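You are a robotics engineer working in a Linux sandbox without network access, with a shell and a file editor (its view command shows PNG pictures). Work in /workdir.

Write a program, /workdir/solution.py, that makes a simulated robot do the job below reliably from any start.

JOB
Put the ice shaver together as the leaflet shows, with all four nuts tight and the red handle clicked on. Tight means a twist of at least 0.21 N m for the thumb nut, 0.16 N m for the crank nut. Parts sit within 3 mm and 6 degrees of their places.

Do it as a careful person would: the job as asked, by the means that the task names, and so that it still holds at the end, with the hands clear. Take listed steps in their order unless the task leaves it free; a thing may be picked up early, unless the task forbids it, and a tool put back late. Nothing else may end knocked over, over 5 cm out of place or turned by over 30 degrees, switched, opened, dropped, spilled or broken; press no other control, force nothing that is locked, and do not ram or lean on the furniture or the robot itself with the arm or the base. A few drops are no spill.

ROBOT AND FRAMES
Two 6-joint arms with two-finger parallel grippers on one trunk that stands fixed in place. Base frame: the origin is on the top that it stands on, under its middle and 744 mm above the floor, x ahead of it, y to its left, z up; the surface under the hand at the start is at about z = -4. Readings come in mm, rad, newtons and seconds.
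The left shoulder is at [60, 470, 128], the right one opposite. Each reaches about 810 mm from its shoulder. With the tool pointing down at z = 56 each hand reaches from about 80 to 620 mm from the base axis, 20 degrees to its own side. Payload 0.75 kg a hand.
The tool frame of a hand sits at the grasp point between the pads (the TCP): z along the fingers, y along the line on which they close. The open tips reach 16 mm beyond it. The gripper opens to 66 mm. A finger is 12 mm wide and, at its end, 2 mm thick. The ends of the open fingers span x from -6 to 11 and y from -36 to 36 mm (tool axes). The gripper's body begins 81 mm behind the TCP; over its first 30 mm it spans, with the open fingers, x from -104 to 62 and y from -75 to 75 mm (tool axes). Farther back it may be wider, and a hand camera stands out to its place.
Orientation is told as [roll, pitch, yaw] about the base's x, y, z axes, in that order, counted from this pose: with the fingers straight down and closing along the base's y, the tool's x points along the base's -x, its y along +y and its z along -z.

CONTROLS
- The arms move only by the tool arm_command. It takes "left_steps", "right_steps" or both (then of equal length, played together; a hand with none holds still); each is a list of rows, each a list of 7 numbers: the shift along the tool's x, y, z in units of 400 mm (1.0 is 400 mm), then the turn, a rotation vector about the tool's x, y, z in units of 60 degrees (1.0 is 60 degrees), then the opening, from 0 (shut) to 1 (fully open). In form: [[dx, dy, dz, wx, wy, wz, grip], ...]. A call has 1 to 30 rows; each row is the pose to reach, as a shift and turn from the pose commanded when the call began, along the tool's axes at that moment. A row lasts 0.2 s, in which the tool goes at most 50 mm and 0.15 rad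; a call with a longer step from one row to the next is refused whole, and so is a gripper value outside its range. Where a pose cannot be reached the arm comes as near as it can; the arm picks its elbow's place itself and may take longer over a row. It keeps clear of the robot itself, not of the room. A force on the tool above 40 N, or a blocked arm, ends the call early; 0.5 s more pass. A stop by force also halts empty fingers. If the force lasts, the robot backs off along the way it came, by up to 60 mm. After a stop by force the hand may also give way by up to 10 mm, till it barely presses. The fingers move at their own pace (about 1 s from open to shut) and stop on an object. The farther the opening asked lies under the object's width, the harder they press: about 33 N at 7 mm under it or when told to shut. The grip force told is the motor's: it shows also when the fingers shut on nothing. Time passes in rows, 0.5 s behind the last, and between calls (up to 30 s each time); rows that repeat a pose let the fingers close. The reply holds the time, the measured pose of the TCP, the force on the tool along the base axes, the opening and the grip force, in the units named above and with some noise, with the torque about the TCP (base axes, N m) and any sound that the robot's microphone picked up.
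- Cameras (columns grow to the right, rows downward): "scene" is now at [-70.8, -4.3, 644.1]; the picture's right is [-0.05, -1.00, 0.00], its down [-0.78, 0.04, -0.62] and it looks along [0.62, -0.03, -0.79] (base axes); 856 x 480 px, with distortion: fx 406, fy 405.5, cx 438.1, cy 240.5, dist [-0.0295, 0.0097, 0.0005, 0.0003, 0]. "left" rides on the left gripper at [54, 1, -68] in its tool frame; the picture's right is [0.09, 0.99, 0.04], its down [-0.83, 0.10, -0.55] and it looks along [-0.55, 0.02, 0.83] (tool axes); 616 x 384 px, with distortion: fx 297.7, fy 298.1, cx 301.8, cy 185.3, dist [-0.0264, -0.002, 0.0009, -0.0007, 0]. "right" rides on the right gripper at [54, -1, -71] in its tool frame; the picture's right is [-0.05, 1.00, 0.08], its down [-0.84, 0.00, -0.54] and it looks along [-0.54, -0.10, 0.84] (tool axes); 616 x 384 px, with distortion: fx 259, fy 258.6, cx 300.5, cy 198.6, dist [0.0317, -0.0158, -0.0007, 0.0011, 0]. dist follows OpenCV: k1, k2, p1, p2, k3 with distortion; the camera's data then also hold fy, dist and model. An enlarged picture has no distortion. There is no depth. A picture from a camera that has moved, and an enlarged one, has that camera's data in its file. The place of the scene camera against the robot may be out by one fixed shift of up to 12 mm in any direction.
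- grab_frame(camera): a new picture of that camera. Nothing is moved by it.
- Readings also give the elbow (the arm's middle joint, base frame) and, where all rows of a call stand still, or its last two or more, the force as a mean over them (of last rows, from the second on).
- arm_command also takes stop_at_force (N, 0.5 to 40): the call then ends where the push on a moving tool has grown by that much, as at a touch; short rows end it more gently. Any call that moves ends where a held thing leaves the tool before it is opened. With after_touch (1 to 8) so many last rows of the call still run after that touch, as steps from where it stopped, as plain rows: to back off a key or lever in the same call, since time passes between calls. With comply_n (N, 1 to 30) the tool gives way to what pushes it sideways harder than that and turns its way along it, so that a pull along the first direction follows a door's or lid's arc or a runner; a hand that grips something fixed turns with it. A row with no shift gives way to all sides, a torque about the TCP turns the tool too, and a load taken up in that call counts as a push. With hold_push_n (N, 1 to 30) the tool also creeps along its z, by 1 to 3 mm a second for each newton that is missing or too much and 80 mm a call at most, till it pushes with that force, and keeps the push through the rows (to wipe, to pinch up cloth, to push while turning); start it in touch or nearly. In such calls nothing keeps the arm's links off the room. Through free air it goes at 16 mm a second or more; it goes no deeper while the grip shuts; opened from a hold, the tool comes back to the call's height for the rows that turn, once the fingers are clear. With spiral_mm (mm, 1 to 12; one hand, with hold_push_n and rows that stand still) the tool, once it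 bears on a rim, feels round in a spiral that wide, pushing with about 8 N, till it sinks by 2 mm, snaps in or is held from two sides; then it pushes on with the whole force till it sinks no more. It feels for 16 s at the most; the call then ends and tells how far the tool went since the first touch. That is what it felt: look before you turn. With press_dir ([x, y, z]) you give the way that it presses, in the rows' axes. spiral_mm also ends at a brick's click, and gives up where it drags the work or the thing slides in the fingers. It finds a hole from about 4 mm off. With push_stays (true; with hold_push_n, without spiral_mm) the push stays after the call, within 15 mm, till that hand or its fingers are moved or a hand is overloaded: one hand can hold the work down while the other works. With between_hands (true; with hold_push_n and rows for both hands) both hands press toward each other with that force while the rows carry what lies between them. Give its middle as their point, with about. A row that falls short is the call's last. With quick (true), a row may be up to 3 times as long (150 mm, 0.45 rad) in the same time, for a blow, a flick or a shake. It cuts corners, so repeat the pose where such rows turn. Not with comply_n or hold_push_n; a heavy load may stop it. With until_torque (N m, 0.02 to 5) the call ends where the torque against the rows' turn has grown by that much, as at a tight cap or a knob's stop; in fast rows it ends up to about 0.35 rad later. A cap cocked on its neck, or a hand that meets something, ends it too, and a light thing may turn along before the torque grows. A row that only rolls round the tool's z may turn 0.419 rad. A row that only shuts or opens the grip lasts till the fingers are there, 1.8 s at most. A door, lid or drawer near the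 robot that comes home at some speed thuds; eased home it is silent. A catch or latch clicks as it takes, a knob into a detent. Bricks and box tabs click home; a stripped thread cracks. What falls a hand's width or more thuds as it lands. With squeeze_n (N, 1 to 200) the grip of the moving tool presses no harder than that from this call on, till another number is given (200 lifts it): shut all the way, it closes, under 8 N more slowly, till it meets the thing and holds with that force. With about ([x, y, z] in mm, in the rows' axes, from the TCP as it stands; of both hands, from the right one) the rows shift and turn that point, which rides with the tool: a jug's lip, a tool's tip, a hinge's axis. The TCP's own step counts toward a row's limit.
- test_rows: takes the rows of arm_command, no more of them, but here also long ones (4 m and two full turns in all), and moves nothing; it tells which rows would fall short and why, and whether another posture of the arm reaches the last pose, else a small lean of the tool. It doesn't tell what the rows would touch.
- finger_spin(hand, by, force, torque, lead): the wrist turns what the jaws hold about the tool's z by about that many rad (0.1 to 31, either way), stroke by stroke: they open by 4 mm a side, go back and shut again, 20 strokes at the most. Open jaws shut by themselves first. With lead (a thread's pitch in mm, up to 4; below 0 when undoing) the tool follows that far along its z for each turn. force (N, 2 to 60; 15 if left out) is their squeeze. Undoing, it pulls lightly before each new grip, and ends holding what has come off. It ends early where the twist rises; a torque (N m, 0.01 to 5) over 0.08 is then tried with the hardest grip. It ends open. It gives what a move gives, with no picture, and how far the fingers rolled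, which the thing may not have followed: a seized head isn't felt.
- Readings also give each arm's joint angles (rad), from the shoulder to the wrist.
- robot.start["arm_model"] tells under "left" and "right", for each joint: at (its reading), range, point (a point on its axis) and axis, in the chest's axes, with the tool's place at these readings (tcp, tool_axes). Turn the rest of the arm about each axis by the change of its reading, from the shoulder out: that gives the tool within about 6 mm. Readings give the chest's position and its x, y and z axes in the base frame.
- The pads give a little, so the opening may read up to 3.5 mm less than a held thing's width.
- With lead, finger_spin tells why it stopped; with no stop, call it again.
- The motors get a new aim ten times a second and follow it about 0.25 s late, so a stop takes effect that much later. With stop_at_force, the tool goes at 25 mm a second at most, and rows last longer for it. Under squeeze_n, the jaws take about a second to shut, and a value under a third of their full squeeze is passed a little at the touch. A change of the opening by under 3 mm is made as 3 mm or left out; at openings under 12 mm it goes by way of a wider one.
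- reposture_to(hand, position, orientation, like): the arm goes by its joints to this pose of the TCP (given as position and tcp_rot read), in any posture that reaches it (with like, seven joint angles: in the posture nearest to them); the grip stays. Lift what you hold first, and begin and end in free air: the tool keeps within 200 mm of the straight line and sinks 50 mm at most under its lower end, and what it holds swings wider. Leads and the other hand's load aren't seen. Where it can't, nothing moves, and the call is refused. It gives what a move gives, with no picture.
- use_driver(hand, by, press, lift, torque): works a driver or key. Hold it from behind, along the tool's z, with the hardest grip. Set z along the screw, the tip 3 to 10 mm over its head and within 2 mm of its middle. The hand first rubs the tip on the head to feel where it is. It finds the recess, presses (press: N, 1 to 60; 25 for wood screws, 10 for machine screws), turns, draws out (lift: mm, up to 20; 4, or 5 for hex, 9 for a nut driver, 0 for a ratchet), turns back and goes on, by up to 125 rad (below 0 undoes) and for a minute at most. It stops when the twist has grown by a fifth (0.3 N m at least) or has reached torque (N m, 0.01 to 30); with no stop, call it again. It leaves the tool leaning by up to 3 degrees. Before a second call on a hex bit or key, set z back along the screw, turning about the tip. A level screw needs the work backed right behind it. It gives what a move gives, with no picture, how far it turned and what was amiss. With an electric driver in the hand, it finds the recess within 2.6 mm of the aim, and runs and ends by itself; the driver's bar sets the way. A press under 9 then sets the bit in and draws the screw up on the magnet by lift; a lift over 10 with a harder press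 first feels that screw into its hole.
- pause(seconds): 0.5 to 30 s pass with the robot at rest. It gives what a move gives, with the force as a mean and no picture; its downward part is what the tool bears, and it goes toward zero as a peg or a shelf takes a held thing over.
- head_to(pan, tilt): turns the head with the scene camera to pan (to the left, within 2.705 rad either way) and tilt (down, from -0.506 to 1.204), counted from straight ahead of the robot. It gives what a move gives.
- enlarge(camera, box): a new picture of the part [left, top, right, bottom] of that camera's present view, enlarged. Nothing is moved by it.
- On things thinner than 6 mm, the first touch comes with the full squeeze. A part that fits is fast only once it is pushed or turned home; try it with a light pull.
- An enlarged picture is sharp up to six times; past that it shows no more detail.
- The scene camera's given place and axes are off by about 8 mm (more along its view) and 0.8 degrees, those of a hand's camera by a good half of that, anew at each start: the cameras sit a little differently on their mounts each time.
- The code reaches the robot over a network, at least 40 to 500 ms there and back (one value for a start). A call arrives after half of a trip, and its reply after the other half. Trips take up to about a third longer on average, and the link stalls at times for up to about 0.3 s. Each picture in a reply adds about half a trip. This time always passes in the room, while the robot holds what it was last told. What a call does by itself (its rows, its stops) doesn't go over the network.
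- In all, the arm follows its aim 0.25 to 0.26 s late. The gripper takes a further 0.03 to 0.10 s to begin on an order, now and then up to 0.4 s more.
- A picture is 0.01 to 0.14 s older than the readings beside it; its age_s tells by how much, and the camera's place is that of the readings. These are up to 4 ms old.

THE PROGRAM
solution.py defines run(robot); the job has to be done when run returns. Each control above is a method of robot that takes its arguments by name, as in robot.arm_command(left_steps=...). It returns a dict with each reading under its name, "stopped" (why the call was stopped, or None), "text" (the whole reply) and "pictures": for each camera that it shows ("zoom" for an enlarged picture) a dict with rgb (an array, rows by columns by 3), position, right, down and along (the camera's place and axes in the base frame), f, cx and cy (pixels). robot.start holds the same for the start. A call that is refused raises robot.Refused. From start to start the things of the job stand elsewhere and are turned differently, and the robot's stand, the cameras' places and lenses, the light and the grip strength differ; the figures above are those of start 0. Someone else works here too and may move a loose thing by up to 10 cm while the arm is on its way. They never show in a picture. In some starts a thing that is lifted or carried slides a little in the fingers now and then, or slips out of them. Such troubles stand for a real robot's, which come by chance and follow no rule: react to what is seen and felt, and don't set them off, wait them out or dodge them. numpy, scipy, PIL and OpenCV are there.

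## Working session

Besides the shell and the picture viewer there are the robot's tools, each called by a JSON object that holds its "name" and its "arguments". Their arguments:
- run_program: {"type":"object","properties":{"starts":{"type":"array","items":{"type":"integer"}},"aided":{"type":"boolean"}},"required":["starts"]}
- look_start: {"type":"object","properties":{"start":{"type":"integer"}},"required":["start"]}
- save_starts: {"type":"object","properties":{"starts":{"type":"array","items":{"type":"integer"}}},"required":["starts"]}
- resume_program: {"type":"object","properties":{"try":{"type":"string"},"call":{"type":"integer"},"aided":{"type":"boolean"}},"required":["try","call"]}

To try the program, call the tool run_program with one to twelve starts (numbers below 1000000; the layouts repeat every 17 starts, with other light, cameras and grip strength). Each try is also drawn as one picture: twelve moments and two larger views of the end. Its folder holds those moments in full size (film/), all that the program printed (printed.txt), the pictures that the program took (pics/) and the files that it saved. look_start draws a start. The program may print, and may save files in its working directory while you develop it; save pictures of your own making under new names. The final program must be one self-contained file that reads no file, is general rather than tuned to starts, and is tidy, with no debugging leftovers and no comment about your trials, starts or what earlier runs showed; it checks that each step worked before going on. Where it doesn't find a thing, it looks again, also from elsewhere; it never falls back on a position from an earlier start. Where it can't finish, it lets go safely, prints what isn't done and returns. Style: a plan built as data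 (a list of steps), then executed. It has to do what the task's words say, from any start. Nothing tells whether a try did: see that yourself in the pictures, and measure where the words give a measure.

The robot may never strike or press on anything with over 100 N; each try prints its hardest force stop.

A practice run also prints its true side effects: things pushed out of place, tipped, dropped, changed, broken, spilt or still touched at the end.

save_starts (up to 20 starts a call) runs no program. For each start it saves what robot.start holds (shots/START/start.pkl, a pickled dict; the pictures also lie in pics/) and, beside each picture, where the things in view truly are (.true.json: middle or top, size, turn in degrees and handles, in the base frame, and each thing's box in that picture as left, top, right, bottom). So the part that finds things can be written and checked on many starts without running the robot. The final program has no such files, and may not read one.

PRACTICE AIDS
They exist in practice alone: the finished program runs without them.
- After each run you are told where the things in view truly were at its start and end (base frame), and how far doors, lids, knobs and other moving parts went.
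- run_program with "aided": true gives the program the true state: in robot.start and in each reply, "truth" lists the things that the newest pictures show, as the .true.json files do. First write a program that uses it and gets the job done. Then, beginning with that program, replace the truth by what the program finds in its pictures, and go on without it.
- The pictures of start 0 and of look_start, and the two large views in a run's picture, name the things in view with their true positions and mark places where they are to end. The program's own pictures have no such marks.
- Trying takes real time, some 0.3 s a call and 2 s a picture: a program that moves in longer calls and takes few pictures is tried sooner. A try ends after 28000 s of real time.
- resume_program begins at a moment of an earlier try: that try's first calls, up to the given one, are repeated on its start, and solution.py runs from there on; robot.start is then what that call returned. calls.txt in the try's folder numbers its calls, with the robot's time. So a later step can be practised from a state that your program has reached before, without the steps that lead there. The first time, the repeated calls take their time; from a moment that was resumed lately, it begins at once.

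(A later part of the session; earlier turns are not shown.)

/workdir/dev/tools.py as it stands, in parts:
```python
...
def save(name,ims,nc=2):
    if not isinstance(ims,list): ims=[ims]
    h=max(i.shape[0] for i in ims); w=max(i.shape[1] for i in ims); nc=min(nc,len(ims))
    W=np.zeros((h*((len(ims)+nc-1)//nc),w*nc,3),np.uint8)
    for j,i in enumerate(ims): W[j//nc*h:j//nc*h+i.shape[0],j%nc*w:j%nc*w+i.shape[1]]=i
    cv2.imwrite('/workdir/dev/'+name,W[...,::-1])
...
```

View /workdir/dev/a.jpg

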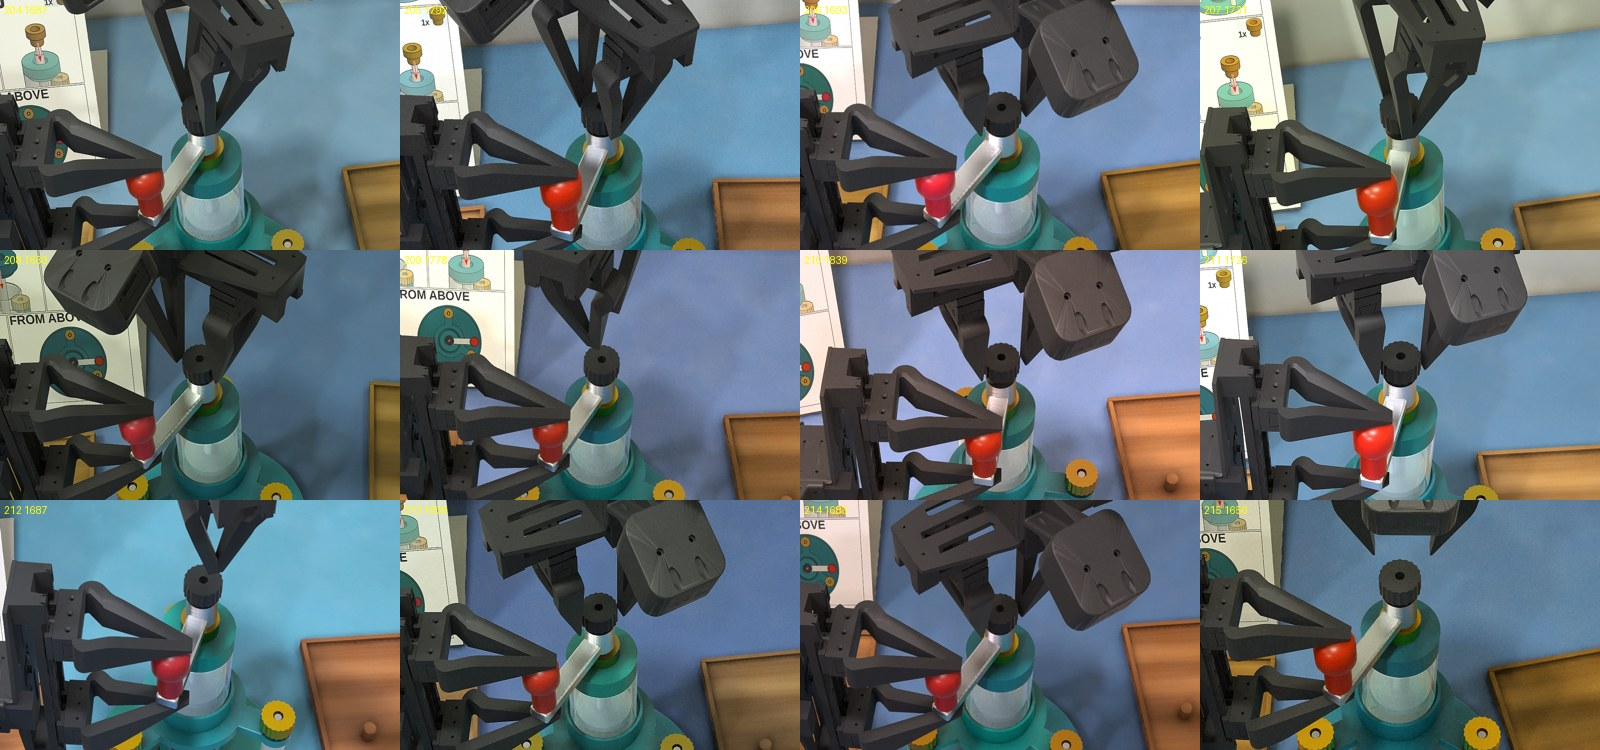

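{"name": "run_program", "arguments": {"starts": [216,217,218,219,220,221,222,223,224,225,226,227]}}

```text
start 216: the program ran to its end; ended at 2220 s after 1707 calls; force stops 0; side effects: none; picture: runs/061_start216/film.png
truly, at the start (base frame, mm): shaver base middle [351.0, -100.0, 57.0], turned -88.0 degrees; steel ice cup middle [287.0, 71.0, 32.0], turned 74.0 degrees; shaver leg middle [480.0, 246.0, 46.0], turned -15.0 degrees; shaver leg middle [412.0, 261.0, 46.0], turned 104.0 degrees; shaver leg middle [349.0, 298.0, 46.0], turned 153.0 degrees; shaver deck middle [419.0, 129.0, 18.0], turned -26.0 degrees; grating disc middle [396.0, -266.0, 13.0], turned 164.0 degrees; ice chamber middle [387.0, -341.0, 37.0], turned -99.0 degrees; spiked pusher middle [395.0, -443.0, 66.0], turned 157.0 degrees; chamber head middle [307.0, -356.0, 16.0], turned -8.0 degrees; brass bush middle [314.0, -268.0, 17.0], turned -144.0 degrees; crank arm middle [249.0, -300.0, 26.0], turned -86.0 degrees; thumb nut middle [300.0, 295.0, 12.0], turned -41.0 degrees; thumb nut middle [244.0, -413.0, 12.0], turned 142.0 degrees; thumb nut middle [295.0, 143.0, 12.0], turned 164.0 degrees; crank nut middle [322.0, 216.0, 12.0], turned -42.0 degrees
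truly, at the end (base frame, mm): shaver base middle [351.0, -100.0, 57.0], turned -88.0 degrees; steel ice cup middle [351.0, -101.0, 40.0], turned 27.0 degrees; shaver leg middle [314.0, -167.0, 54.0], turned -91.0 degrees; shaver leg middle [311.0, -35.0, 54.0], turned 74.0 degrees; shaver leg middle [428.0, -98.0, 54.0], turned 70.0 degrees; shaver deck middle [371.0, -100.0, 109.0], turned -89.0 degrees; grating disc middle [352.0, -100.0, 112.0], turned 148.0 degrees; ice chamber middle [352.0, -101.0, 140.0], turned -75.0 degrees; spiked pusher middle [353.0, -101.0, 172.0], turned -119.0 degrees; chamber head middle [353.0, -100.0, 176.0], turned 14.0 degrees; brass bush middle [352.0, -101.0, 186.0], turned -153.0 degrees; crank arm middle [320.0, -82.0, 214.0], turned 150.0 degrees; thumb nut middle [311.0, -35.0, 112.0], turned 7.0 degrees; thumb nut middle [315.0, -167.0, 112.0], turned -53.0 degrees; crank nut middle [351.0, -100.0, 229.0], turned -132.0 degrees; crank handle middle [285.0, -61.0, 230.0], turned 133.0 degrees
The ice shaver is put together.

start 217: the program ran to its end; ended at 3055 s after 1995 calls; force stops 0; side effects: none; picture: runs/061_start217/film.png
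truly, at the start (base frame, mm): shaver base middle [352.0, -62.0, 55.0], turned -79.0 degrees; steel ice cup middle [285.0, 126.0, 31.0], turned -68.0 degrees; shaver leg middle [449.0, 284.0, 45.0], turned 26.0 degrees; shaver leg middle [397.0, 325.0, 45.0], turned 145.0 degrees; shaver leg middle [336.0, 332.0, 45.0], turned 134.0 degrees; shaver deck middle [403.0, 192.0, 19.0], turned -84.0 degrees; grating disc middle [318.0, -332.0, 14.0], turned -60.0 degrees; ice chamber middle [409.0, -318.0, 36.0], turned 34.0 degrees; spiked pusher middle [379.0, -401.0, 63.0], turned -105.0 degrees; chamber head middle [405.0, -228.0, 17.0], turned 179.0 degrees; brass bush middle [348.0, -237.0, 17.0], turned -32.0 degrees; crank arm middle [305.0, -220.0, 26.0], turned -90.0 degrees; thumb nut middle [288.0, 322.0, 13.0], turned -10.0 degrees; thumb nut middle [265.0, 277.0, 13.0], turned -129.0 degrees; thumb nut middle [287.0, 197.0, 13.0], turned -80.0 degrees; crank nut middle [248.0, -327.0, 13.0], turned -31.0 degrees
truly, at the end (base frame, mm): shaver base middle [351.0, -62.0, 55.0], turned -79.0 degrees; steel ice cup middle [352.0, -62.0, 39.0], turned -81.0 degrees; shaver leg middle [327.0, -129.0, 52.0], turned -36.0 degrees; shaver leg middle [304.0, -8.0, 52.0], turned 98.0 degrees; shaver deck middle [345.0, -79.0, 103.0], turned 161.0 degrees; grating disc middle [352.0, -63.0, 106.0], turned -17.0 degrees; ice chamber middle [352.0, -63.0, 132.0], turned 46.0 degrees; spiked pusher middle [352.0, -63.0, 162.0], turned 0.0 degrees; chamber head middle [351.0, -63.0, 166.0], turned 173.0 degrees; brass bush middle [352.0, -62.0, 175.0], turned -23.0 degrees; crank arm middle [318.0, -51.0, 200.0], turned 161.0 degrees; thumb nut middle [328.0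, -129.0, 106.0], turned 145.0 degrees; thumb nut middle [304.0, -8.0, 106.0], turned 67.0 degrees; thumb nut middle [421.0, -48.0, 106.0], turned -44.0 degrees; crank nut middle [350.0, -62.0, 215.0], turned -51.0 degrees; crank handle middle [283.0, -39.0, 215.0], turned -174.0 degrees
put the deck onto the legs: the deck is not where it was
put the grating disc into the deck: the handle is not where it was
The ice shaver is put together.

start 218: the program ran to its end; ended at 1945 s after 1556 calls; force stops 0; side effects: none; picture: runs/061_start218/film.png
truly, at the start (base frame, mm): shaver base middle [369.0, -111.0, 59.0], turned -85.0 degrees; steel ice cup middle [281.0, 58.0, 34.0], turned 94.0 degrees; shaver leg middle [476.0, 247.0, 48.0], turned -63.0 degrees; shaver leg middle [393.0, 251.0, 48.0], turned 165.0 degrees; shaver leg middle [322.0, 267.0, 48.0], turned -90.0 degrees; shaver deck middle [401.0, 132.0, 21.0], turned 85.0 degrees; grating disc middle [402.0, -268.0, 16.0], turned -7.0 degrees; ice chamber middle [403.0, -351.0, 39.0], turned -72.0 degrees; spiked pusher middle [399.0, -479.0, 68.0], turned -63.0 degrees; chamber head middle [334.0, -403.0, 19.0], turned -63.0 degrees; brass bush middle [346.0, -278.0, 20.0], turned 25.0 degrees; crank arm middle [280.0, -302.0, 29.0], turned -91.0 degrees; thumb nut middle [279.0, 256.0, 15.0], turned -7.0 degrees; thumb nut middle [252.0, 217.0, 15.0], turned -111.0 degrees; thumb nut middle [270.0, 157.0, 15.0], turned -45.0 degrees; crank nut middle [263.0, -408.0, 15.0], turned 107.0 degrees
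truly, at the end (base frame, mm): shaver base middle [369.0, -111.0, 59.0], turned -85.0 degrees; steel ice cup middle [369.0, -110.0, 42.0], turned 150.0 degrees; shaver leg middle [337.0, -180.0, 57.0], turned -114.0 degrees; shaver leg middle [326.0, -49.0, 57.0], turned 141.0 degrees; shaver leg middle [444.0, -104.0, 57.0], turned 157.0 degrees; shaver deck middle [359.0, -95.0, 110.0], turned 35.0 degrees; grating disc middle [370.0, -111.0, 113.0], turned -6.0 degrees; ice chamber middle [370.0, -111.0, 141.0], turned -48.0 degrees; spiked pusher middle [370.0, -111.0, 172.0], turned 104.0 degrees; chamber head middle [370.0, -111.0, 176.0], turned -27.0 degrees; brass bush middle [370.0, -111.0, 186.0], turned 17.0 degrees; crank arm middle [337.0, -95.0, 213.0], turned 154.0 degrees; thumb nut middle [337.0, -179.0, 113.0], turned -110.0 degrees; thumb nut middle [326.0, -50.0, 113.0], turned 119.0 degrees; thumb nut middle [444.0, -104.0, 113.0], turned -145.0 degrees; crank nut middle [369.0, -111.0, 228.0], turned -18.0 degrees
The ice shaver is put together.

start 219: the program ran to its end; ended at 2422 s after 1762 calls; force stops 0; side effects: none; picture: runs/061_start219/film.png
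truly, at the start (base frame, mm): shaver base middle [280.0, -139.0, 56.0], turned -82.0 degrees; steel ice cup middle [334.0, -409.0, 31.0], turned -1.0 degrees; shaver leg middle [410.0, 240.0, 45.0], turned -177.0 degrees; shaver leg middle [350.0, 250.0, 45.0], turned -28.0 degrees; shaver leg middle [297.0, 251.0, 45.0], turned 79.0 degrees; shaver deck middle [354.0, 115.0, 18.0], turned -93.0 degrees; grating disc middle [341.0, -323.0, 13.0], turned -84.0 degrees; ice chamber middle [220.0, 82.0, 36.0], turned -106.0 degrees; spiked pusher middle [333.0, -502.0, 65.0], turned -53.0 degrees; chamber head middle [260.0, -395.0, 16.0], turned -147.0 degrees; brass bush middle [259.0, -328.0, 16.0], turned -69.0 degrees; crank arm middle [205.0, -329.0, 26.0], turned -90.0 degrees; thumb nut middle [232.0, 254.0, 12.0], turned -107.0 degrees; thumb nut middle [222.0, 213.0, 12.0], turned 6.0 degrees; thumb nut middle [230.0, 169.0, 12.0], turned -8.0 degrees; crank nut middle [214.0, -433.0, 12.0], turned 59.0 degrees
truly, at the end (base frame, mm): shaver base middle [281.0, -139.0, 56.0], turned -82.0 degrees; steel ice cup middle [280.0, -141.0, 39.0], turned 32.0 degrees; shaver leg middle [252.0, -209.0, 53.0], turned 143.0 degrees; shaver leg middle [234.0, -80.0, 53.0], turned -73.0 degrees; shaver leg middle [354.0, -129.0, 53.0], turned -23.0 degrees; shaver deck middle [299.0, -137.0, 107.0], turned -82.0 degrees; grating disc middle [281.0, -139.0, 110.0], turned -23.0 degrees; ice chamber middle [281.0, -140.0, 137.0], turned -136.0 degrees; spiked pusher middle [281.0, -140.0, 168.0], turned -157.0 degrees; chamber head middle [281.0, -140.0, 172.0], turned -132.0 degrees; brass bush middle [281.0, -140.0, 182.0], turned -39.0 degrees; crank arm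 middle [246.0, -126.0, 208.0], turned 157.0 degrees; thumb nut middle [252.0, -209.0, 109.0], turned -51.0 degrees; thumb nut middle [235.0, -80.0, 109.0], turned -93.0 degrees; thumb nut middle [355.0, -129.0, 109.0], turned 81.0 degrees; crank nut middle [279.0, -139.0, 224.0], turned -56.0 degrees
put thumb nut 2 onto its rod: the left arm stopped: stopped in row 5 (left hand): the held thing left the tool; the commanded pose is now the measured one
put thumb nut 2 onto its rod: the thumb nut is not where it was
The ice shaver is put together.

start 220: the program ran to its end; ended at 2513 s after 1910 calls; force stops 0; side effects: none; picture: runs/061_start220/film.png
truly, at the start (base frame, mm): shaver base middle [384.0, -79.0, 55.0], turned -104.0 degrees; steel ice cup middle [309.0, 69.0, 31.0], turned -121.0 degrees; shaver leg middle [471.0, 309.0, 45.0], turned -155.0 degrees; shaver leg middle [424.0, 298.0, 45.0], turned -117.0 degrees; shaver leg middle [368.0, 272.0, 45.0], turned -110.0 degrees; shaver deck middle [436.0, 174.0, 18.0], turned 93.0 degrees; grating disc middle [457.0, -280.0, 13.0], turned -127.0 degrees; ice chamber middle [461.0, -383.0, 36.0], turned -100.0 degrees; spiked pusher middle [461.0, -450.0, 64.0], turned 128.0 degrees; chamber head middle [384.0, -363.0, 16.0], turned -113.0 degrees; brass bush middle [392.0, -276.0, 16.0], turned -91.0 degrees; crank arm middle [327.0, -303.0, 26.0], turned -89.0 degrees; thumb nut middle [282.0, 274.0, 12.0], turned -50.0 degrees; thumb nut middle [284.0, 215.0, 12.0], turned 155.0 degrees; thumb nut middle [333.0, -381.0, 12.0], turned 33.0 degrees; crank nut middle [308.0, 139.0, 12.0], turned 139.0 degrees
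truly, at the end (base frame, mm): shaver base middle [384.0, -79.0, 55.0], turned -104.0 degrees; steel ice cup middle [383.0, -78.0, 39.0], turned -153.0 degrees; shaver leg middle [332.0, -133.0, 53.0], turned 157.0 degrees; shaver leg middle [363.0, -9.0, 53.0], turned -172.0 degrees; shaver leg middle [456.0, -97.0, 53.0], turned 128.0 degrees; shaver deck middle [379.0, -62.0, 106.0], turned 16.0 degrees; grating disc middle [385.0, -79.0, 109.0], turned -123.0 degrees; ice chamber middle [384.0, -80.0, 136.0], turned 10.0 degrees; spiked pusher middle [384.0, -80.0, 166.0], turned -1.0 degrees; chamber head middle [384.0, -80.0, 171.0], turned -82.0 degrees; brass bush middle [384.0, -80.0, 180.0], turned -74.0 degrees; crank arm middle [358.0, -55.0, 207.0], turned 136.0 degrees; thumb nut middle [363.0, -8.0, 108.0], turned 49.0 degrees; thumb nut middle [456.0, -97.0, 108.0], turned -142.0 degrees; thumb nut middle [333.0, -133.0, 108.0], turned 10.0 degrees; crank nut middle [383.0, -79.0, 222.0], turned -42.0 degrees
The ice shaver is put together.

start 221: the program ran to its end; ended at 2350 s after 1858 calls; force stops 0; side effects: none; picture: runs/061_start221/film.png
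truly, at the start (base frame, mm): shaver base middle [351.0, -41.0, 53.0], turned -94.0 degrees; steel ice cup middle [420.0, -330.0, 29.0], turned -54.0 degrees; shaver leg middle [450.0, 342.0, 43.0], turned 14.0 degrees; shaver leg middle [392.0, 310.0, 43.0], turned -58.0 degrees; shaver leg middle [320.0, 347.0, 43.0], turned -179.0 degrees; shaver deck middle [402.0, 197.0, 16.0], turned -52.0 degrees; grating disc middle [415.0, -221.0, 12.0], turned 89.0 degrees; ice chamber middle [277.0, 139.0, 34.0], turned 128.0 degrees; spiked pusher middle [416.0, -401.0, 62.0], turned 129.0 degrees; chamber head middle [341.0, -349.0, 14.0], turned 174.0 degrees; brass bush middle [358.0, -229.0, 15.0], turned 71.0 degrees; crank arm middle [304.0, -252.0, 24.0], turned -98.0 degrees; thumb nut middle [272.0, -331.0, 11.0], turned -20.0 degrees; thumb nut middle [266.0, 274.0, 11.0], turned -10.0 degrees; thumb nut middle [281.0, 225.0, 11.0], turned 10.0 degrees; crank nut middle [264.0, 319.0, 11.0], turned -90.0 degrees
truly, at the end (base frame, mm): shaver base middle [351.0, -42.0, 53.0], turned -94.0 degrees; steel ice cup middle [351.0, -42.0, 37.0], turned -14.0 degrees; shaver leg middle [310.0, -101.0, 50.0], turned -51.0 degrees; shaver leg middle [320.0, 23.0, 50.0], turned -87.0 degrees; shaver leg middle [423.0, -47.0, 50.0], turned 89.0 degrees; shaver deck middle [370.0, -44.0, 102.0], turned -94.0 degrees; grating disc middle [353.0, -42.0, 105.0], turned 86.0 degrees; ice chamber middle [352.0, -43.0, 131.0], turned 103.0 degrees; spiked pusher middle [352.0, -43.0, 161.0], turned 89.0 degrees; chamber head middle [352.0, -42.0, 165.0], turned -166.0 degrees; brass bush middle [352.0, -42.0, 174.0], turned 93.0 degrees; crank arm middle [323.0, -22.0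, 199.0], turned 145.0 degrees; thumb nut middle [311.0, -101.0, 104.0], turned -21.0 degrees; thumb nut middle [320.0, 23.0, 104.0], turned -146.0 degrees; crank nut middle [351.0, -41.0, 214.0], turned -39.0 degrees; crank handle middle [291.0, 0.0, 214.0], turned -62.0 degrees
put the crank onto the shaft: the right arm stopped: stopped in row 5 (right hand): the held thing left the tool; the commanded pose is now the measured one
put the crank onto the shaft: the crank is not where it was
The ice shaver is put together.

start 222: the program ran to its end; ended at 2634 s after 1829 calls; force stops 0; side effects: none; picture: runs/061_start222/film.png
truly, at the start (base frame, mm): shaver base middle [332.0, -61.0, 63.0], turned -92.0 degrees; steel ice cup middle [265.0, 102.0, 36.0], turned 145.0 degrees; shaver leg middle [446.0, 347.0, 51.0], turned -154.0 degrees; shaver leg middle [364.0, 317.0, 51.0], turned 102.0 degrees; shaver leg middle [314.0, 325.0, 51.0], turned -174.0 degrees; shaver deck middle [383.0, 166.0, 22.0], turned 94.0 degrees; grating disc middle [298.0, -367.0, 17.0], turned 81.0 degrees; ice chamber middle [385.0, -321.0, 42.0], turned -146.0 degrees; spiked pusher middle [391.0, -427.0, 72.0], turned 148.0 degrees; chamber head middle [408.0, -231.0, 20.0], turned -162.0 degrees; brass bush middle [334.0, -229.0, 21.0], turned 32.0 degrees; crank arm middle [278.0, -233.0, 31.0], turned -103.0 degrees; thumb nut middle [242.0, 341.0, 16.0], turned -47.0 degrees; thumb nut middle [245.0, -337.0, 16.0], turned 73.0 degrees; thumb nut middle [233.0, 275.0, 16.0], turned -151.0 degrees; crank nut middle [253.0, 221.0, 16.0], turned 179.0 degrees
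truly, at the end (base frame, mm): shaver base middle [332.0, -61.0, 63.0], turned -92.0 degrees; steel ice cup middle [332.0, -60.0, 45.0], turned 117.0 degrees; shaver leg middle [290.0, -127.0, 60.0], turned 128.0 degrees; shaver leg middle [295.0, 10.0, 60.0], turned 52.0 degrees; shaver deck middle [323.0, -43.0, 116.0], turned 27.0 degrees; grating disc middle [333.0, -61.0, 120.0], turned 128.0 degrees; ice chamber middle [333.0, -62.0, 149.0], turned -129.0 degrees; spiked pusher middle [333.0, -62.0, 181.0], turned 26.0 degrees; chamber head middle [332.0, -62.0, 186.0], turned -160.0 degrees; brass bush middle [332.0, -62.0, 196.0], turned 32.0 degrees; crank arm middle [300.0, -40.0, 224.0], turned 145.0 degrees; thumb nut middle [290.0, -128.0, 119.0], turned -112.0 degrees; thumb nut middle [295.0, 9.0, 119.0], turned -22.0 degrees; crank nut middle [331.0, -61.0, 241.0], turned 178.0 degrees; crank handle middle [266.0, -16.0, 241.0], turned 173.0 degrees; napkin middle [304.0, 499.0, 19.0], its own corners [[305.0, 480.0, 0.0], [341.0, 404.0, 11.0], [316.0, 390.0, 0.0], [203.0, 590.0, 0.0]], 31% lying open
put the grating disc into the deck: the handle is not where it was
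The ice shaver is put together.

start 223: the program ran to its end; ended at 2026 s after 1680 calls; force stops 0; side effects: none; picture: runs/061_start223/film.png
truly, at the start (base frame, mm): shaver base middle [322.0, -89.0, 55.0], turned -97.0 degrees; steel ice cup middle [285.0, 87.0, 29.0], turned -100.0 degrees; shaver leg middle [489.0, 268.0, 44.0], turned -114.0 degrees; shaver leg middle [427.0, 301.0, 44.0], turned 155.0 degrees; shaver leg middle [371.0, 308.0, 44.0], turned -1.0 degrees; shaver deck middle [426.0, 115.0, 15.0], turned -95.0 degrees; grating disc middle [378.0, -264.0, 10.0], turned -86.0 degrees; ice chamber middle [381.0, -345.0, 34.0], turned -2.0 degrees; spiked pusher middle [378.0, -470.0, 64.0], turned 71.0 degrees; chamber head middle [307.0, -358.0, 13.0], turned -54.0 degrees; brass bush middle [320.0, -266.0, 14.0], turned -85.0 degrees; crank arm middle [252.0, -292.0, 24.0], turned -91.0 degrees; thumb nut middle [341.0, 282.0, 10.0], turned -173.0 degrees; thumb nut middle [299.0, 258.0, 10.0], turned 22.0 degrees; thumb nut middle [301.0, 175.0, 10.0], turned -87.0 degrees; crank nut middle [243.0, -377.0, 10.0], turned -151.0 degrees
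truly, at the end (base frame, mm): shaver base middle [322.0, -89.0, 55.0], turned -98.0 degrees; steel ice cup middle [322.0, -88.0, 37.0], turned -134.0 degrees; shaver leg middle [276.0, -150.0, 52.0], turned 157.0 degrees; shaver leg middle [294.0, -18.0, 52.0], turned 125.0 degrees; shaver deck middle [342.0, -91.0, 107.0], turned -97.0 degrees; grating disc middle [324.0, -88.0, 110.0], turned -25.0 degrees; ice chamber middle [323.0, -89.0, 138.0], turned 32.0 degrees; spiked pusher middle [323.0, -89.0, 170.0], turned 179.0 degrees; chamber head middle [323.0, -89.0, 175.0], turned -22.0 degrees; brass bush middle [323.0, -89.0, 185.0], turned -82.0 degrees; crank arm middle [295.0, -64.0, 212.0], turned 139.0 degrees; thumb nut middle [276.0, -150.0, 110.0], turned 54.0 degrees; thumb nut middle [293.0, -18.0, 110.0], turned -156.0 degrees; crank nut middle [322.0, -88.0, 228.0], turned 160.0 degrees; crank handle middle [264.0, -37.0, 228.0], turned 12.0 degrees; napkin middle [374.0, 460.0, 13.0], its own corners [[373.0, 441.0, -6.0], [401.0, 362.0, 4.0], [375.0, 350.0, -6.0], [284.0, 561.0, -6.0]], 31% lying open
The ice shaver is put together.

start 224: the program ran to its end; ended at 2742 s after 2111 calls; force stops 0; side effects: none; picture: runs/061_start224/film.png
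truly, at the start (base frame, mm): shaver base middle [381.0, -70.0, 60.0], turned -82.0 degrees; steel ice cup middle [294.0, 93.0, 34.0], turned -89.0 degrees; shaver leg middle [449.0, 339.0, 49.0], turned -80.0 degrees; shaver leg middle [410.0, 329.0, 49.0], turned 128.0 degrees; shaver leg middle [365.0, 333.0, 49.0], turned 141.0 degrees; shaver deck middle [426.0, 183.0, 20.0], turned -85.0 degrees; grating disc middle [440.0, -275.0, 14.0], turned -167.0 degrees; ice chamber middle [429.0, -356.0, 39.0], turned -142.0 degrees; spiked pusher middle [440.0, -433.0, 70.0], turned 54.0 degrees; chamber head middle [356.0, -387.0, 17.0], turned 32.0 degrees; brass bush middle [367.0, -268.0, 18.0], turned -141.0 degrees; crank arm middle [302.0, -271.0, 28.0], turned -91.0 degrees; thumb nut middle [276.0, 317.0, 14.0], turned -170.0 degrees; thumb nut middle [291.0, 267.0, 14.0], turned -58.0 degrees; thumb nut middle [278.0, -385.0, 14.0], turned -72.0 degrees; crank nut middle [264.0, 202.0, 14.0], turned 123.0 degrees
truly, at the end (base frame, mm): shaver base middle [382.0, -71.0, 60.0], turned -82.0 degrees; steel ice cup middle [382.0, -69.0, 42.0], turned -121.0 degrees; shaver leg middle [352.0, -144.0, 57.0], turned -171.0 degrees; shaver leg middle [332.0, -9.0, 57.0], turned 85.0 degrees; shaver deck middle [401.0, -68.0, 114.0], turned -81.0 degrees; grating disc middle [383.0, -70.0, 117.0], turned -94.0 degrees; ice chamber middle [382.0, -72.0, 146.0], turned -162.0 degrees; spiked pusher middle [382.0, -71.0, 179.0], turned -10.0 degrees; chamber head middle [382.0, -71.0, 184.0], turned 58.0 degrees; brass bush middle [382.0, -71.0, 194.0], turned -129.0 degrees; crank arm middle [345.0, -57.0, 222.0], turned 159.0 degrees; thumb nut middle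 [332.0, -8.0, 117.0], turned 130.0 degrees; thumb nut middle [460.0, -59.0, 117.0], turned -167.0 degrees; thumb nut middle [352.0, -144.0, 117.0], turned -45.0 degrees; crank nut middle [381.0, -71.0, 238.0], turned -84.0 degrees; crank handle middle [306.0, -42.0, 239.0], turned 54.0 degrees
put thumb nut 1 onto its rod: the left arm stopped: stopped in row 4 (left hand): the held thing left the tool; the commanded pose is now the measured one
The ice shaver is put together.

start 225: the program ran to its end; ended at 2681 s after 1880 calls; force stops 0; side effects: none; picture: runs/061_start225/film.png
truly, at the start (base frame, mm): shaver base middle [313.0, -34.0, 53.0], turned -104.0 degrees; steel ice cup middle [251.0, 128.0, 30.0], turned 135.0 degrees; shaver leg middle [389.0, 313.0, 43.0], turned 30.0 degrees; shaver leg middle [338.0, 304.0, 43.0], turned -31.0 degrees; shaver leg middle [283.0, 326.0, 43.0], turned 3.0 degrees; shaver deck middle [361.0, 181.0, 17.0], turned 97.0 degrees; grating disc middle [410.0, -254.0, 13.0], turned 12.0 degrees; ice chamber middle [373.0, -350.0, 34.0], turned -173.0 degrees; spiked pusher middle [348.0, -427.0, 61.0], turned -163.0 degrees; chamber head middle [304.0, -333.0, 16.0], turned -40.0 degrees; brass bush middle [337.0, -235.0, 16.0], turned 58.0 degrees; crank arm middle [272.0, -244.0, 25.0], turned -104.0 degrees; thumb nut middle [231.0, 328.0, 12.0], turned 5.0 degrees; thumb nut middle [224.0, 277.0, 12.0], turned 140.0 degrees; thumb nut middle [234.0, -330.0, 12.0], turned 87.0 degrees; crank nut middle [235.0, 222.0, 12.0], turned -159.0 degrees
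truly, at the end (base frame, mm): shaver base middle [313.0, -35.0, 53.0], turned -103.0 degrees; steel ice cup middle [314.0, -35.0, 37.0], turned 136.0 degrees; shaver leg middle [266.0, -86.0, 50.0], turned -10.0 degrees; shaver leg middle [293.0, 31.0, 50.0], turned -61.0 degrees; shaver deck middle [308.0, -18.0, 100.0], turned 16.0 degrees; grating disc middle [314.0, -35.0, 103.0], turned 86.0 degrees; ice chamber middle [314.0, -36.0, 128.0], turned -156.0 degrees; spiked pusher middle [314.0, -36.0, 157.0], turned 75.0 degrees; chamber head middle [313.0, -36.0, 161.0], turned -28.0 degrees; brass bush middle [313.0, -36.0, 170.0], turned 55.0 degrees; crank arm middle [289.0, -12.0, 194.0], turned 135.0 degrees; thumb nut middle [293.0, 31.0, 102.0], turned 102.0 degrees; thumb nut middle [380.0, -51.0, 102.0], turned -135.0 degrees; thumb nut middle [265.0, -86.0, 102.0], turned -57.0 degrees; crank nut middle [312.0, -35.0, 209.0], turned -17.0 degrees; crank handle middle [263.0, 14.0, 209.0], turned -55.0 degrees
put the cup into the base: the cup is not where it was
The ice shaver is put together.

start 226: the program ran to its end; ended at 2726 s after 1779 calls; force stops 0; side effects: none; picture: runs/061_start226/film.png
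truly, at the start (base frame, mm): shaver base middle [319.0, -98.0, 52.0], turned -99.0 degrees; steel ice cup middle [297.0, 83.0, 29.0], turned 44.0 degrees; shaver leg middle [459.0, 253.0, 42.0], turned 73.0 degrees; shaver leg middle [410.0, 271.0, 42.0], turned 41.0 degrees; shaver leg middle [359.0, 287.0, 42.0], turned -125.0 degrees; shaver deck middle [415.0, 142.0, 17.0], turned -92.0 degrees; grating disc middle [386.0, -311.0, 12.0], turned 160.0 degrees; ice chamber middle [366.0, -380.0, 34.0], turned 95.0 degrees; spiked pusher middle [371.0, -455.0, 61.0], turned -134.0 degrees; chamber head middle [303.0, -403.0, 15.0], turned 174.0 degrees; brass bush middle [315.0, -289.0, 15.0], turned 32.0 degrees; crank arm middle [251.0, -305.0, 24.0], turned -97.0 degrees; thumb nut middle [302.0, 272.0, 11.0], turned 42.0 degrees; thumb nut middle [319.0, 237.0, 11.0], turned 131.0 degrees; thumb nut middle [319.0, 170.0, 11.0], turned -129.0 degrees; crank nut middle [238.0, -411.0, 11.0], turned -25.0 degrees
truly, at the end (base frame, mm): shaver base middle [320.0, -99.0, 52.0], turned -99.0 degrees; steel ice cup middle [321.0, -98.0, 37.0], turned 13.0 degrees; shaver leg middle [276.0, -153.0, 50.0], turned -6.0 degrees; shaver leg middle [295.0, -33.0, 50.0], turned 7.0 degrees; shaver leg middle [389.0, -110.0, 50.0], turned 112.0 degrees; shaver deck middle [338.0, -101.0, 100.0], turned -99.0 degrees; grating disc middle [321.0, -98.0, 103.0], turned -170.0 degrees; ice chamber middle [321.0, -98.0, 128.0], turned 80.0 degrees; spiked pusher middle [321.0, -98.0, 157.0], turned 56.0 degrees; chamber head middle [321.0, -98.0, 161.0], turned -170.0 degrees; brass bush middle [321.0, -98.0, 170.0], turned 14.0 degrees; crank arm middle [295.0, -76.0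, 195.0], turned 140.0 degrees; thumb nut middle [275.0, -153.0, 102.0], turned 163.0 degrees; thumb nut middle [295.0, -33.0, 102.0], turned -63.0 degrees; crank nut middle [320.0, -97.0, 210.0], turned -57.0 degrees; crank handle middle [267.0, -52.0, 210.0], turned -21.0 degrees
The ice shaver is put together.

start 227: the program ran to its end; ended at 2506 s after 2089 calls; force stops 0; side effects: none; picture: runs/061_start227/film.png
truly, at the start (base frame, mm): shaver base middle [357.0, -115.0, 55.0], turned -77.0 degrees; steel ice cup middle [295.0, 62.0, 31.0], turned 41.0 degrees; shaver leg middle [436.0, 258.0, 44.0], turned -162.0 degrees; shaver leg middle [381.0, 283.0, 44.0], turned -107.0 degrees; shaver leg middle [336.0, 259.0, 44.0], turned 149.0 degrees; shaver deck middle [410.0, 135.0, 18.0], turned 88.0 degrees; grating disc middle [454.0, -319.0, 13.0], turned -49.0 degrees; ice chamber middle [454.0, -388.0, 36.0], turned 141.0 degrees; spiked pusher middle [417.0, -476.0, 63.0], turned -129.0 degrees; chamber head middle [371.0, -379.0, 16.0], turned -144.0 degrees; brass bush middle [388.0, -298.0, 17.0], turned -123.0 degrees; crank arm middle [323.0, -318.0, 26.0], turned -94.0 degrees; thumb nut middle [295.0, 260.0, 13.0], turned 52.0 degrees; thumb nut middle [287.0, 220.0, 13.0], turned 45.0 degrees; thumb nut middle [303.0, -398.0, 13.0], turned -34.0 degrees; crank nut middle [264.0, 169.0, 13.0], turned 57.0 degrees
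truly, at the end (base frame, mm): shaver base middle [356.0, -114.0, 55.0], turned -77.0 degrees; steel ice cup middle [357.0, -113.0, 39.0], turned -2.0 degrees; shaver leg middle [334.0, -183.0, 52.0], turned 93.0 degrees; shaver leg middle [308.0, -62.0, 52.0], turned -134.0 degrees; shaver deck middle [344.0, -101.0, 103.0], turned 43.0 degrees; grating disc middle [357.0, -114.0, 106.0], turned -83.0 degrees; ice chamber middle [356.0, -114.0, 133.0], turned 145.0 degrees; spiked pusher middle [355.0, -115.0, 162.0], turned 141.0 degrees; chamber head middle [356.0, -114.0, 166.0], turned -124.0 degrees; brass bush middle [355.0, -114.0, 176.0], turned -134.0 degrees; crank arm middle [320.0, -110.0, 201.0], turned 172.0 degrees; thumb nut middle [307.0, -62.0, 106.0], turned -35.0 degrees; thumb nut middle [426.0, -99.0, 106.0], turned -44.0 degrees; thumb nut middle [335.0, -183.0, 106.0], turned -77.0 degrees; crank nut middle [354.0, -115.0, 216.0], turned 12.0 degrees; crank handle middle [283.0, -105.0, 217.0], turned -114.0 degrees
tighten the crank nut: the crank nut does not sit right
tighten the crank nut: Place(kind='crank nut', at=(0.0, 0.0), support='pusher', height=104.4, gates=(('pusher', 9),), rest=5.5, play=3, finish=None, yaw=0.0)
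tighten the crank nut: Place(kind='crank nut', at=(0.0, 0.0), support='pusher', height=104.4, gates=(('pusher', 9),), rest=5.5, play=3, finish=None, yaw=0.0)
tighten the crank nut: Place(kind='crank nut', at=(0.0, 0.0), support='pusher', height=104.4, gates=(('pusher', 9),), rest=5.5, play=3, finish=None, yaw=0.0)
tighten the crank nut: Place(kind='crank nut', at=(0.0, 0.0), support='pusher', height=104.4, gates=(('pusher', 9),), rest=5.5, play=3, finish=None, yaw=0.0)
tighten the crank nut: Place(kind='crank nut', at=(0.0, 0.0), support='pusher', height=104.4, gates=(('pusher', 9),), rest=5.5, play=3, finish=None, yaw=0.0)
tighten the crank nut: Place(kind='crank nut', at=(0.0, 0.0), support='pusher', height=104.4, gates=(('pusher', 9),), rest=5.5, play=3, finish=None, yaw=0.0)
tighten the crank nut: Place(kind='crank nut', at=(0.0, 0.0), support='pusher', height=104.4, gates=(('pusher', 9),), rest=5.5, play=3, finish=None, yaw=0.0)
Not done: tighten the crank nut; leave the crank pointing the right way; take the hands clear and look the shaver over
```

```bash
cd /workdir; ls runs/061_start227/pics | grep png | sort -n | awk -F_ '$1>1500' | tr '\n' ' ' | sed 's/.png//g; s/_zoom/z/g; s/_right/R/g; s/_left/L/g' | cut -c1-1800; for d in runs/061_*; do echo $d $(stat -c %y $d/solution.py | cut -c12-19) $(stat -c %y $d/pics | cut -c12-19); done
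```

```text
1501R 1502z 1506R 1507z 1511R 1512z 1513z 1516R 1517z 1518z 1521R 1522z 1523z 1527R 1528z 1529z 1536L 1537L 1538z 1540L 1541z 1547R 1548z 1549z 1554R 1555z 1556z 1563R 1564z 1565z 1574R 1575z 1577z 1585R 1586z 1587z 1595R 1596z 1597z 1606R 1607z 1608z 1616R 1617z 1618z 1627R 1628z 1629z 1638R 1639z 1640z 1649R 1650z 1651z 1657R 1658z 1659z 1785R 1786z 1787z 1847R 1848z 1849z 1901R 1902z 1903z 1916z 1917z 1918z 1919z 1920z 1921z 1922z 1923z 1924z 1925_scene 1930L 1931L 1932z 1934L 1935z 1948z 1949z 1950z 1951z 1952z 1953z 1954z 1955z 1956z 1957_scene 1963L 1964L 1965z 1967L 1968z 1981z 1982z 1983z 1984z 1985z 1986z 1987z 1988z 1989z 1990_scene 1996L 1997L 1998z 2000L 2001z 2014z 2015z 2016z 2017z 2018z 2019z 2020z 2021z 2022z 2023_scene 2029L 2030L 2031z 2033L 2034z 2047z 2048z 2049z 2050z 2051z 2052z 2053z 2054z 2055z 2056_scene 2062L 2063L 2064z 2066L 2067z 2080z 2081z 2082z 2083z 2084z 2085z 2086z 2087z 2088z 2089_scene 2095L 2096L 2097z 2099L 2100z 2113z 2114z 2115z 2116z 2117z 2118z 2119z 2120z 2121z 2122_scene 2127L 2128L 2129z 2131L 2132z 2145z 2146z 2147z 2148z 2149z 2150z 2151z 2152z 2153z 2154_scene 
runs/061_start216 18:51:53 20:20:51
runs/061_start217 18:53:00 21:07:29
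runs/061_start218 18:52:24 20:10:16
runs/061_start219 18:52:56 20:33:58
runs/061_start220 18:51:52 20:40:21
runs/061_start221 18:52:27 20:31:34
runs/061_start222 18:51:52 20:40:57
runs/061_start223 18:52:27 20:17:41
runs/061_start224 18:51:51 20:56:06
runs/061_start225 18:52:55 20:47:40
runs/061_start226 18:52:57 20:42:06
runs/061_start227 18:52:25 20:36:00
```

```bash
cd /workdir && cat > dev/trip.py <<'EOF'
import sys
from PIL import Image
P=f'/workdir/runs/{sys.argv[1]}/pics/'; ns=list(map(int,sys.argv[2:]))
import glob
W=Image.new('RGB',(520*3,320*len(ns)))
for r,n in enumerate(ns):
    for c in range(3):
        f=glob.glob(f'{P}{n+c:03d}_*.png')
        if f: W.paste(Image.open(f[0]).convert('RGB').resize((520,320)),(c*520,r*320))
W.save('/workdir/dev/a.jpg',quality=88)
EOF
python3 dev/trip.py 061_start227 1657 1785 1847 1901
```

```text
(no output)
```

View /workdir/dev/a.jpg

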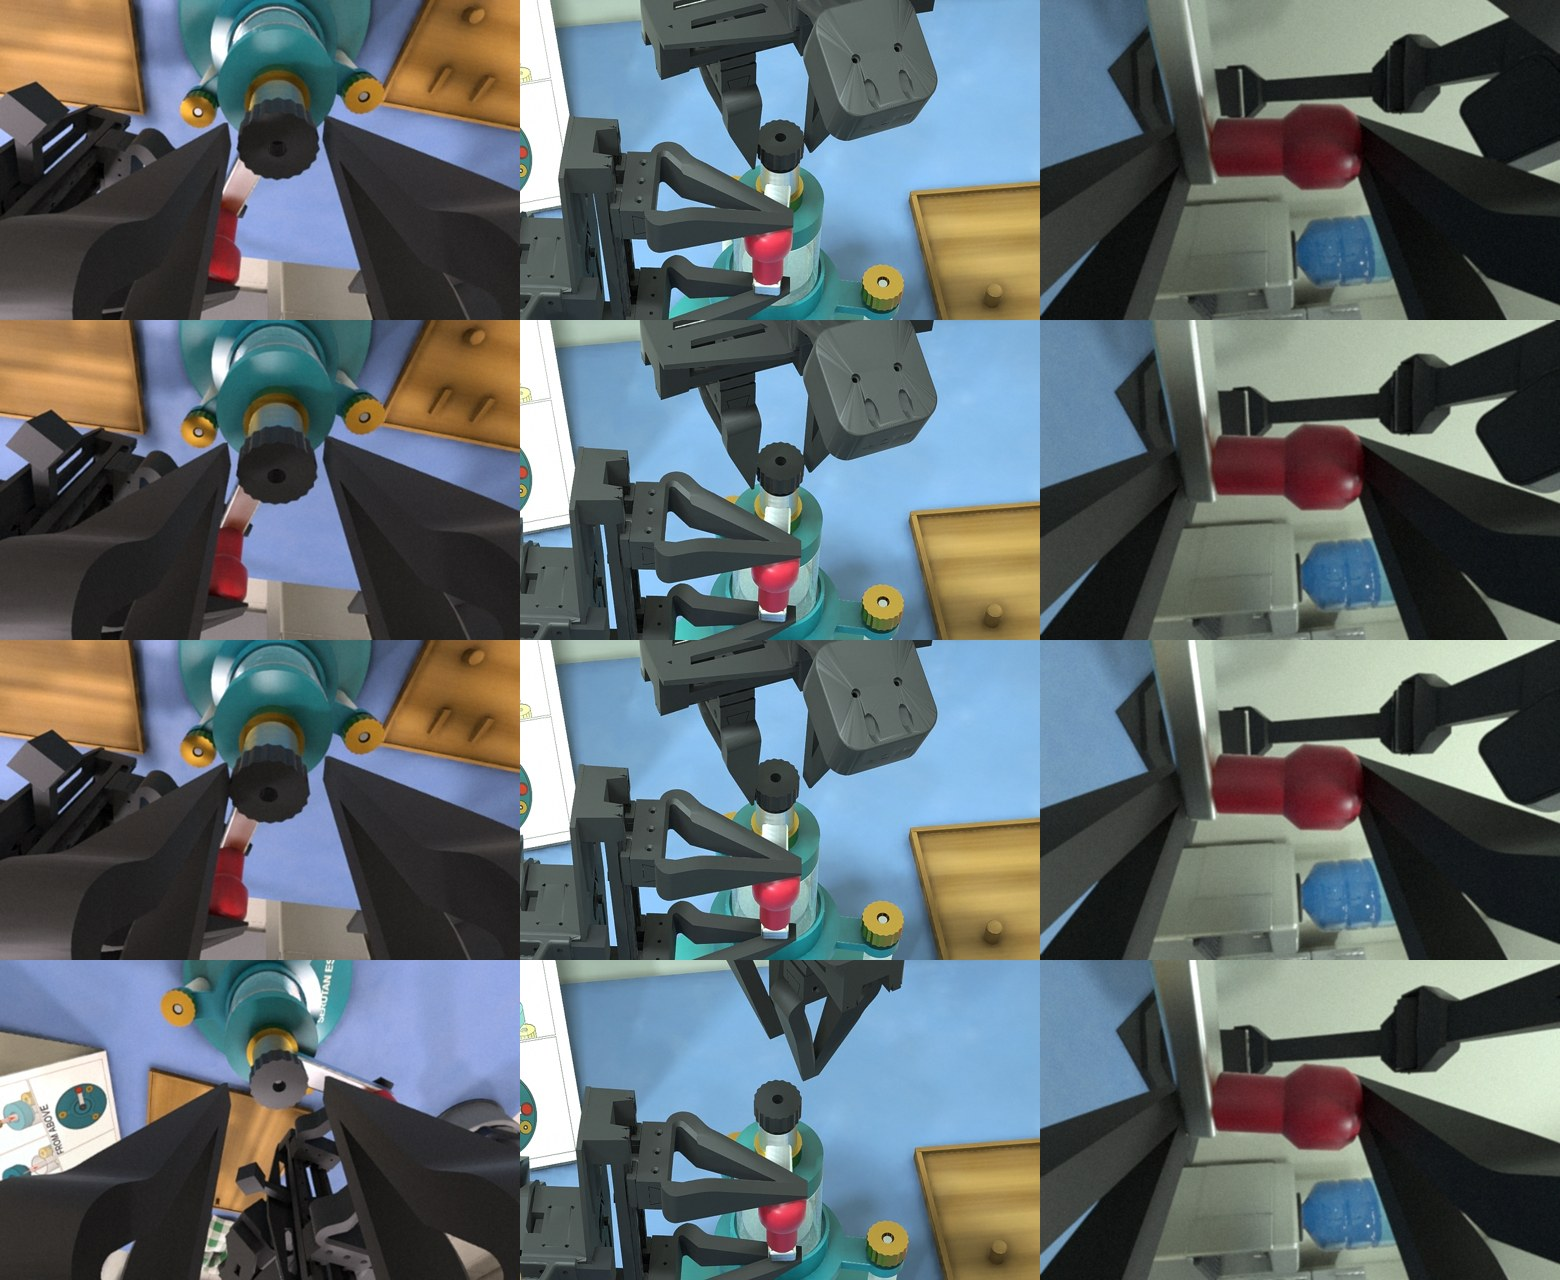

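```bash
cd /workdir && for d in runs/059_* runs/058_*; do echo $d $(stat -c %y $d/solution.py | cut -c12-19) $(stat -c %y $d/pics | cut -c12-19); done; ls --full-time runs/059_start107/*.jpg | awk '{print substr($7,1,8),$9}' | sed -n '1p;$p'; cat dev/sub.py; grep -n "def likeness" -A14 src/30_vision.py; grep -n "def likeliest" -A32 src/30_vision.py; grep -n "^def span" -A5 src/*.py; grep -n "LEANING" src/25_parts.py; grep -n "def attach" -A8 src/*.py
```

```text
runs/059_start107 15:05:52 17:05:12
runs/058_start107 12:34:22 12:47:35
runs/058_start109 12:34:47 12:44:03
runs/058_start111 12:34:24 12:44:04
runs/058_start112 12:34:27 12:45:11
runs/058_start113 12:34:27 12:48:39
16:01:09 runs/059_start107/o1472.jpg
17:04:56 runs/059_start107/o1916.jpg
def sub(p,*pairs):
    import glob
    p=glob.glob('/workdir/src/'+p+'*')[0] if '/' not in p else p
    s=open(p).read()
    for a,b in pairs:
        assert a in s,a; s=s.replace(a,b)
    open(p,'w').write(s)
def cut(p,a,b,new):
    import glob
    p=glob.glob('/workdir/src/'+p+'*')[0] if '/' not in p else p
    s=open(p).read(); i=s.index(a); j=s.index(b,i+1) if b else len(s)
    open(p,'w').write(s[:i]+new+s[j:])
268:def likeness(view, body, hiders, blur=0.7):
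269-    """How well a picture bears a body out: near 0 where nothing is, about 0.6 where it is."""
270-    _, pixels, normals, _ = view.edges(body, [body, *hiders], 3.0)
271-    return view.agreement(pixels, normals, blur).sum() / (len(pixels) + 10)
272-
273-
274-def quality(traces, body=None):
275-    """The share of edge points, of one body or of all, that the pictures bear out."""
276-    match = [trace.match for (_, other), trace in traces.items() if body in (None, other)]
277-    match = np.concatenate(match + [np.zeros(3)])
278-    return match.mean()
279-
280-
242:def likeliest(sights, T, ranges, keep=1):
243-    """Tries every shift and turn in the six ranges, about the pose T and along its axes, on the bodies in sight.
244-
245-    Returns the best of them as transforms of the room.
246-    """
247-    steps = np.stack(np.meshgrid(*ranges, indexing="ij"), -1)
248-    flat = steps.reshape(-1, 6)
249-    turns = Rotation.from_rotvec(flat[:, 3:] @ T[:3, :3].T).as_matrix()
250-    shifts = T[:3, 3] - turns @ T[:3, 3] + flat[:, :3] @ T[:3, :3].T
251-    scores = -0.03 * norm(flat / (np.abs(flat).max(0) + 1e-9))
252-    for view, bodies, hiders in sights:
253-        found = [view.edges(body, hiders, 5.0) for body in bodies]
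254-        P, normals = (np.vstack([item[k] for item in found]) for k in (0, 2))
255-        some = slice(None, None, len(P) * len(flat) // 3000000 + 1)
256-        for batch in np.array_split(np.arange(len(flat)), len(flat) // 1000 + 1):
257-            moved = P[some] @ turns[batch].transpose(0, 2, 1) + shifts[batch, None]
258-            scores[batch] += view.agreement(view.project(moved), normals[some], 2.0).sum(1) / (len(P[some]) + 20)
259-    scores = scores.reshape(steps.shape[:-1])
260-    peaks = sorted(np.flatnonzero(scores == maximum_filter(scores, 3)), key=lambda k: -scores.flat[k])
261-    return [pose(shifts[k], turns[k]) for k in peaks[:keep]]
262-
263-
264-def span(reach, step):
265-    return np.arange(-(reach // step), reach // step + 1) * step
266-
267-
268-def likeness(view, body, hiders, blur=0.7):
269-    """How well a picture bears a body out: near 0 where nothing is, about 0.6 where it is."""
270-    _, pixels, normals, _ = view.edges(body, [body, *hiders], 3.0)
271-    return view.agreement(pixels, normals, blur).sum() / (len(pixels) + 10)
272-
273-
274-def quality(traces, body=None):
src/30_vision.py:264:def span(reach, step):
src/30_vision.py-265-    return np.arange(-(reach // step), reach // step + 1) * step
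src/30_vision.py-266-
src/30_vision.py-267-
src/30_vision.py-268-def likeness(view, body, hiders, blur=0.7):
src/30_vision.py-269-    """How well a picture bears a body out: near 0 where nothing is, about 0.6 where it is."""
115:LEANING = ("pusher", "crank", "handle")
src/10_geometry.py:94:    def attach(self, parent):
src/10_geometry.py-95-        T = self.world()
src/10_geometry.py-96-        self.T = T if parent is None else inverse(parent.world()) @ T
src/10_geometry.py-97-        self.parent = parent
src/10_geometry.py-98-
src/10_geometry.py-99-    @property
src/10_geometry.py-100-    def p(self):
src/10_geometry.py-101-        return self.world()[:3, 3].copy()
src/10_geometry.py-102-
```

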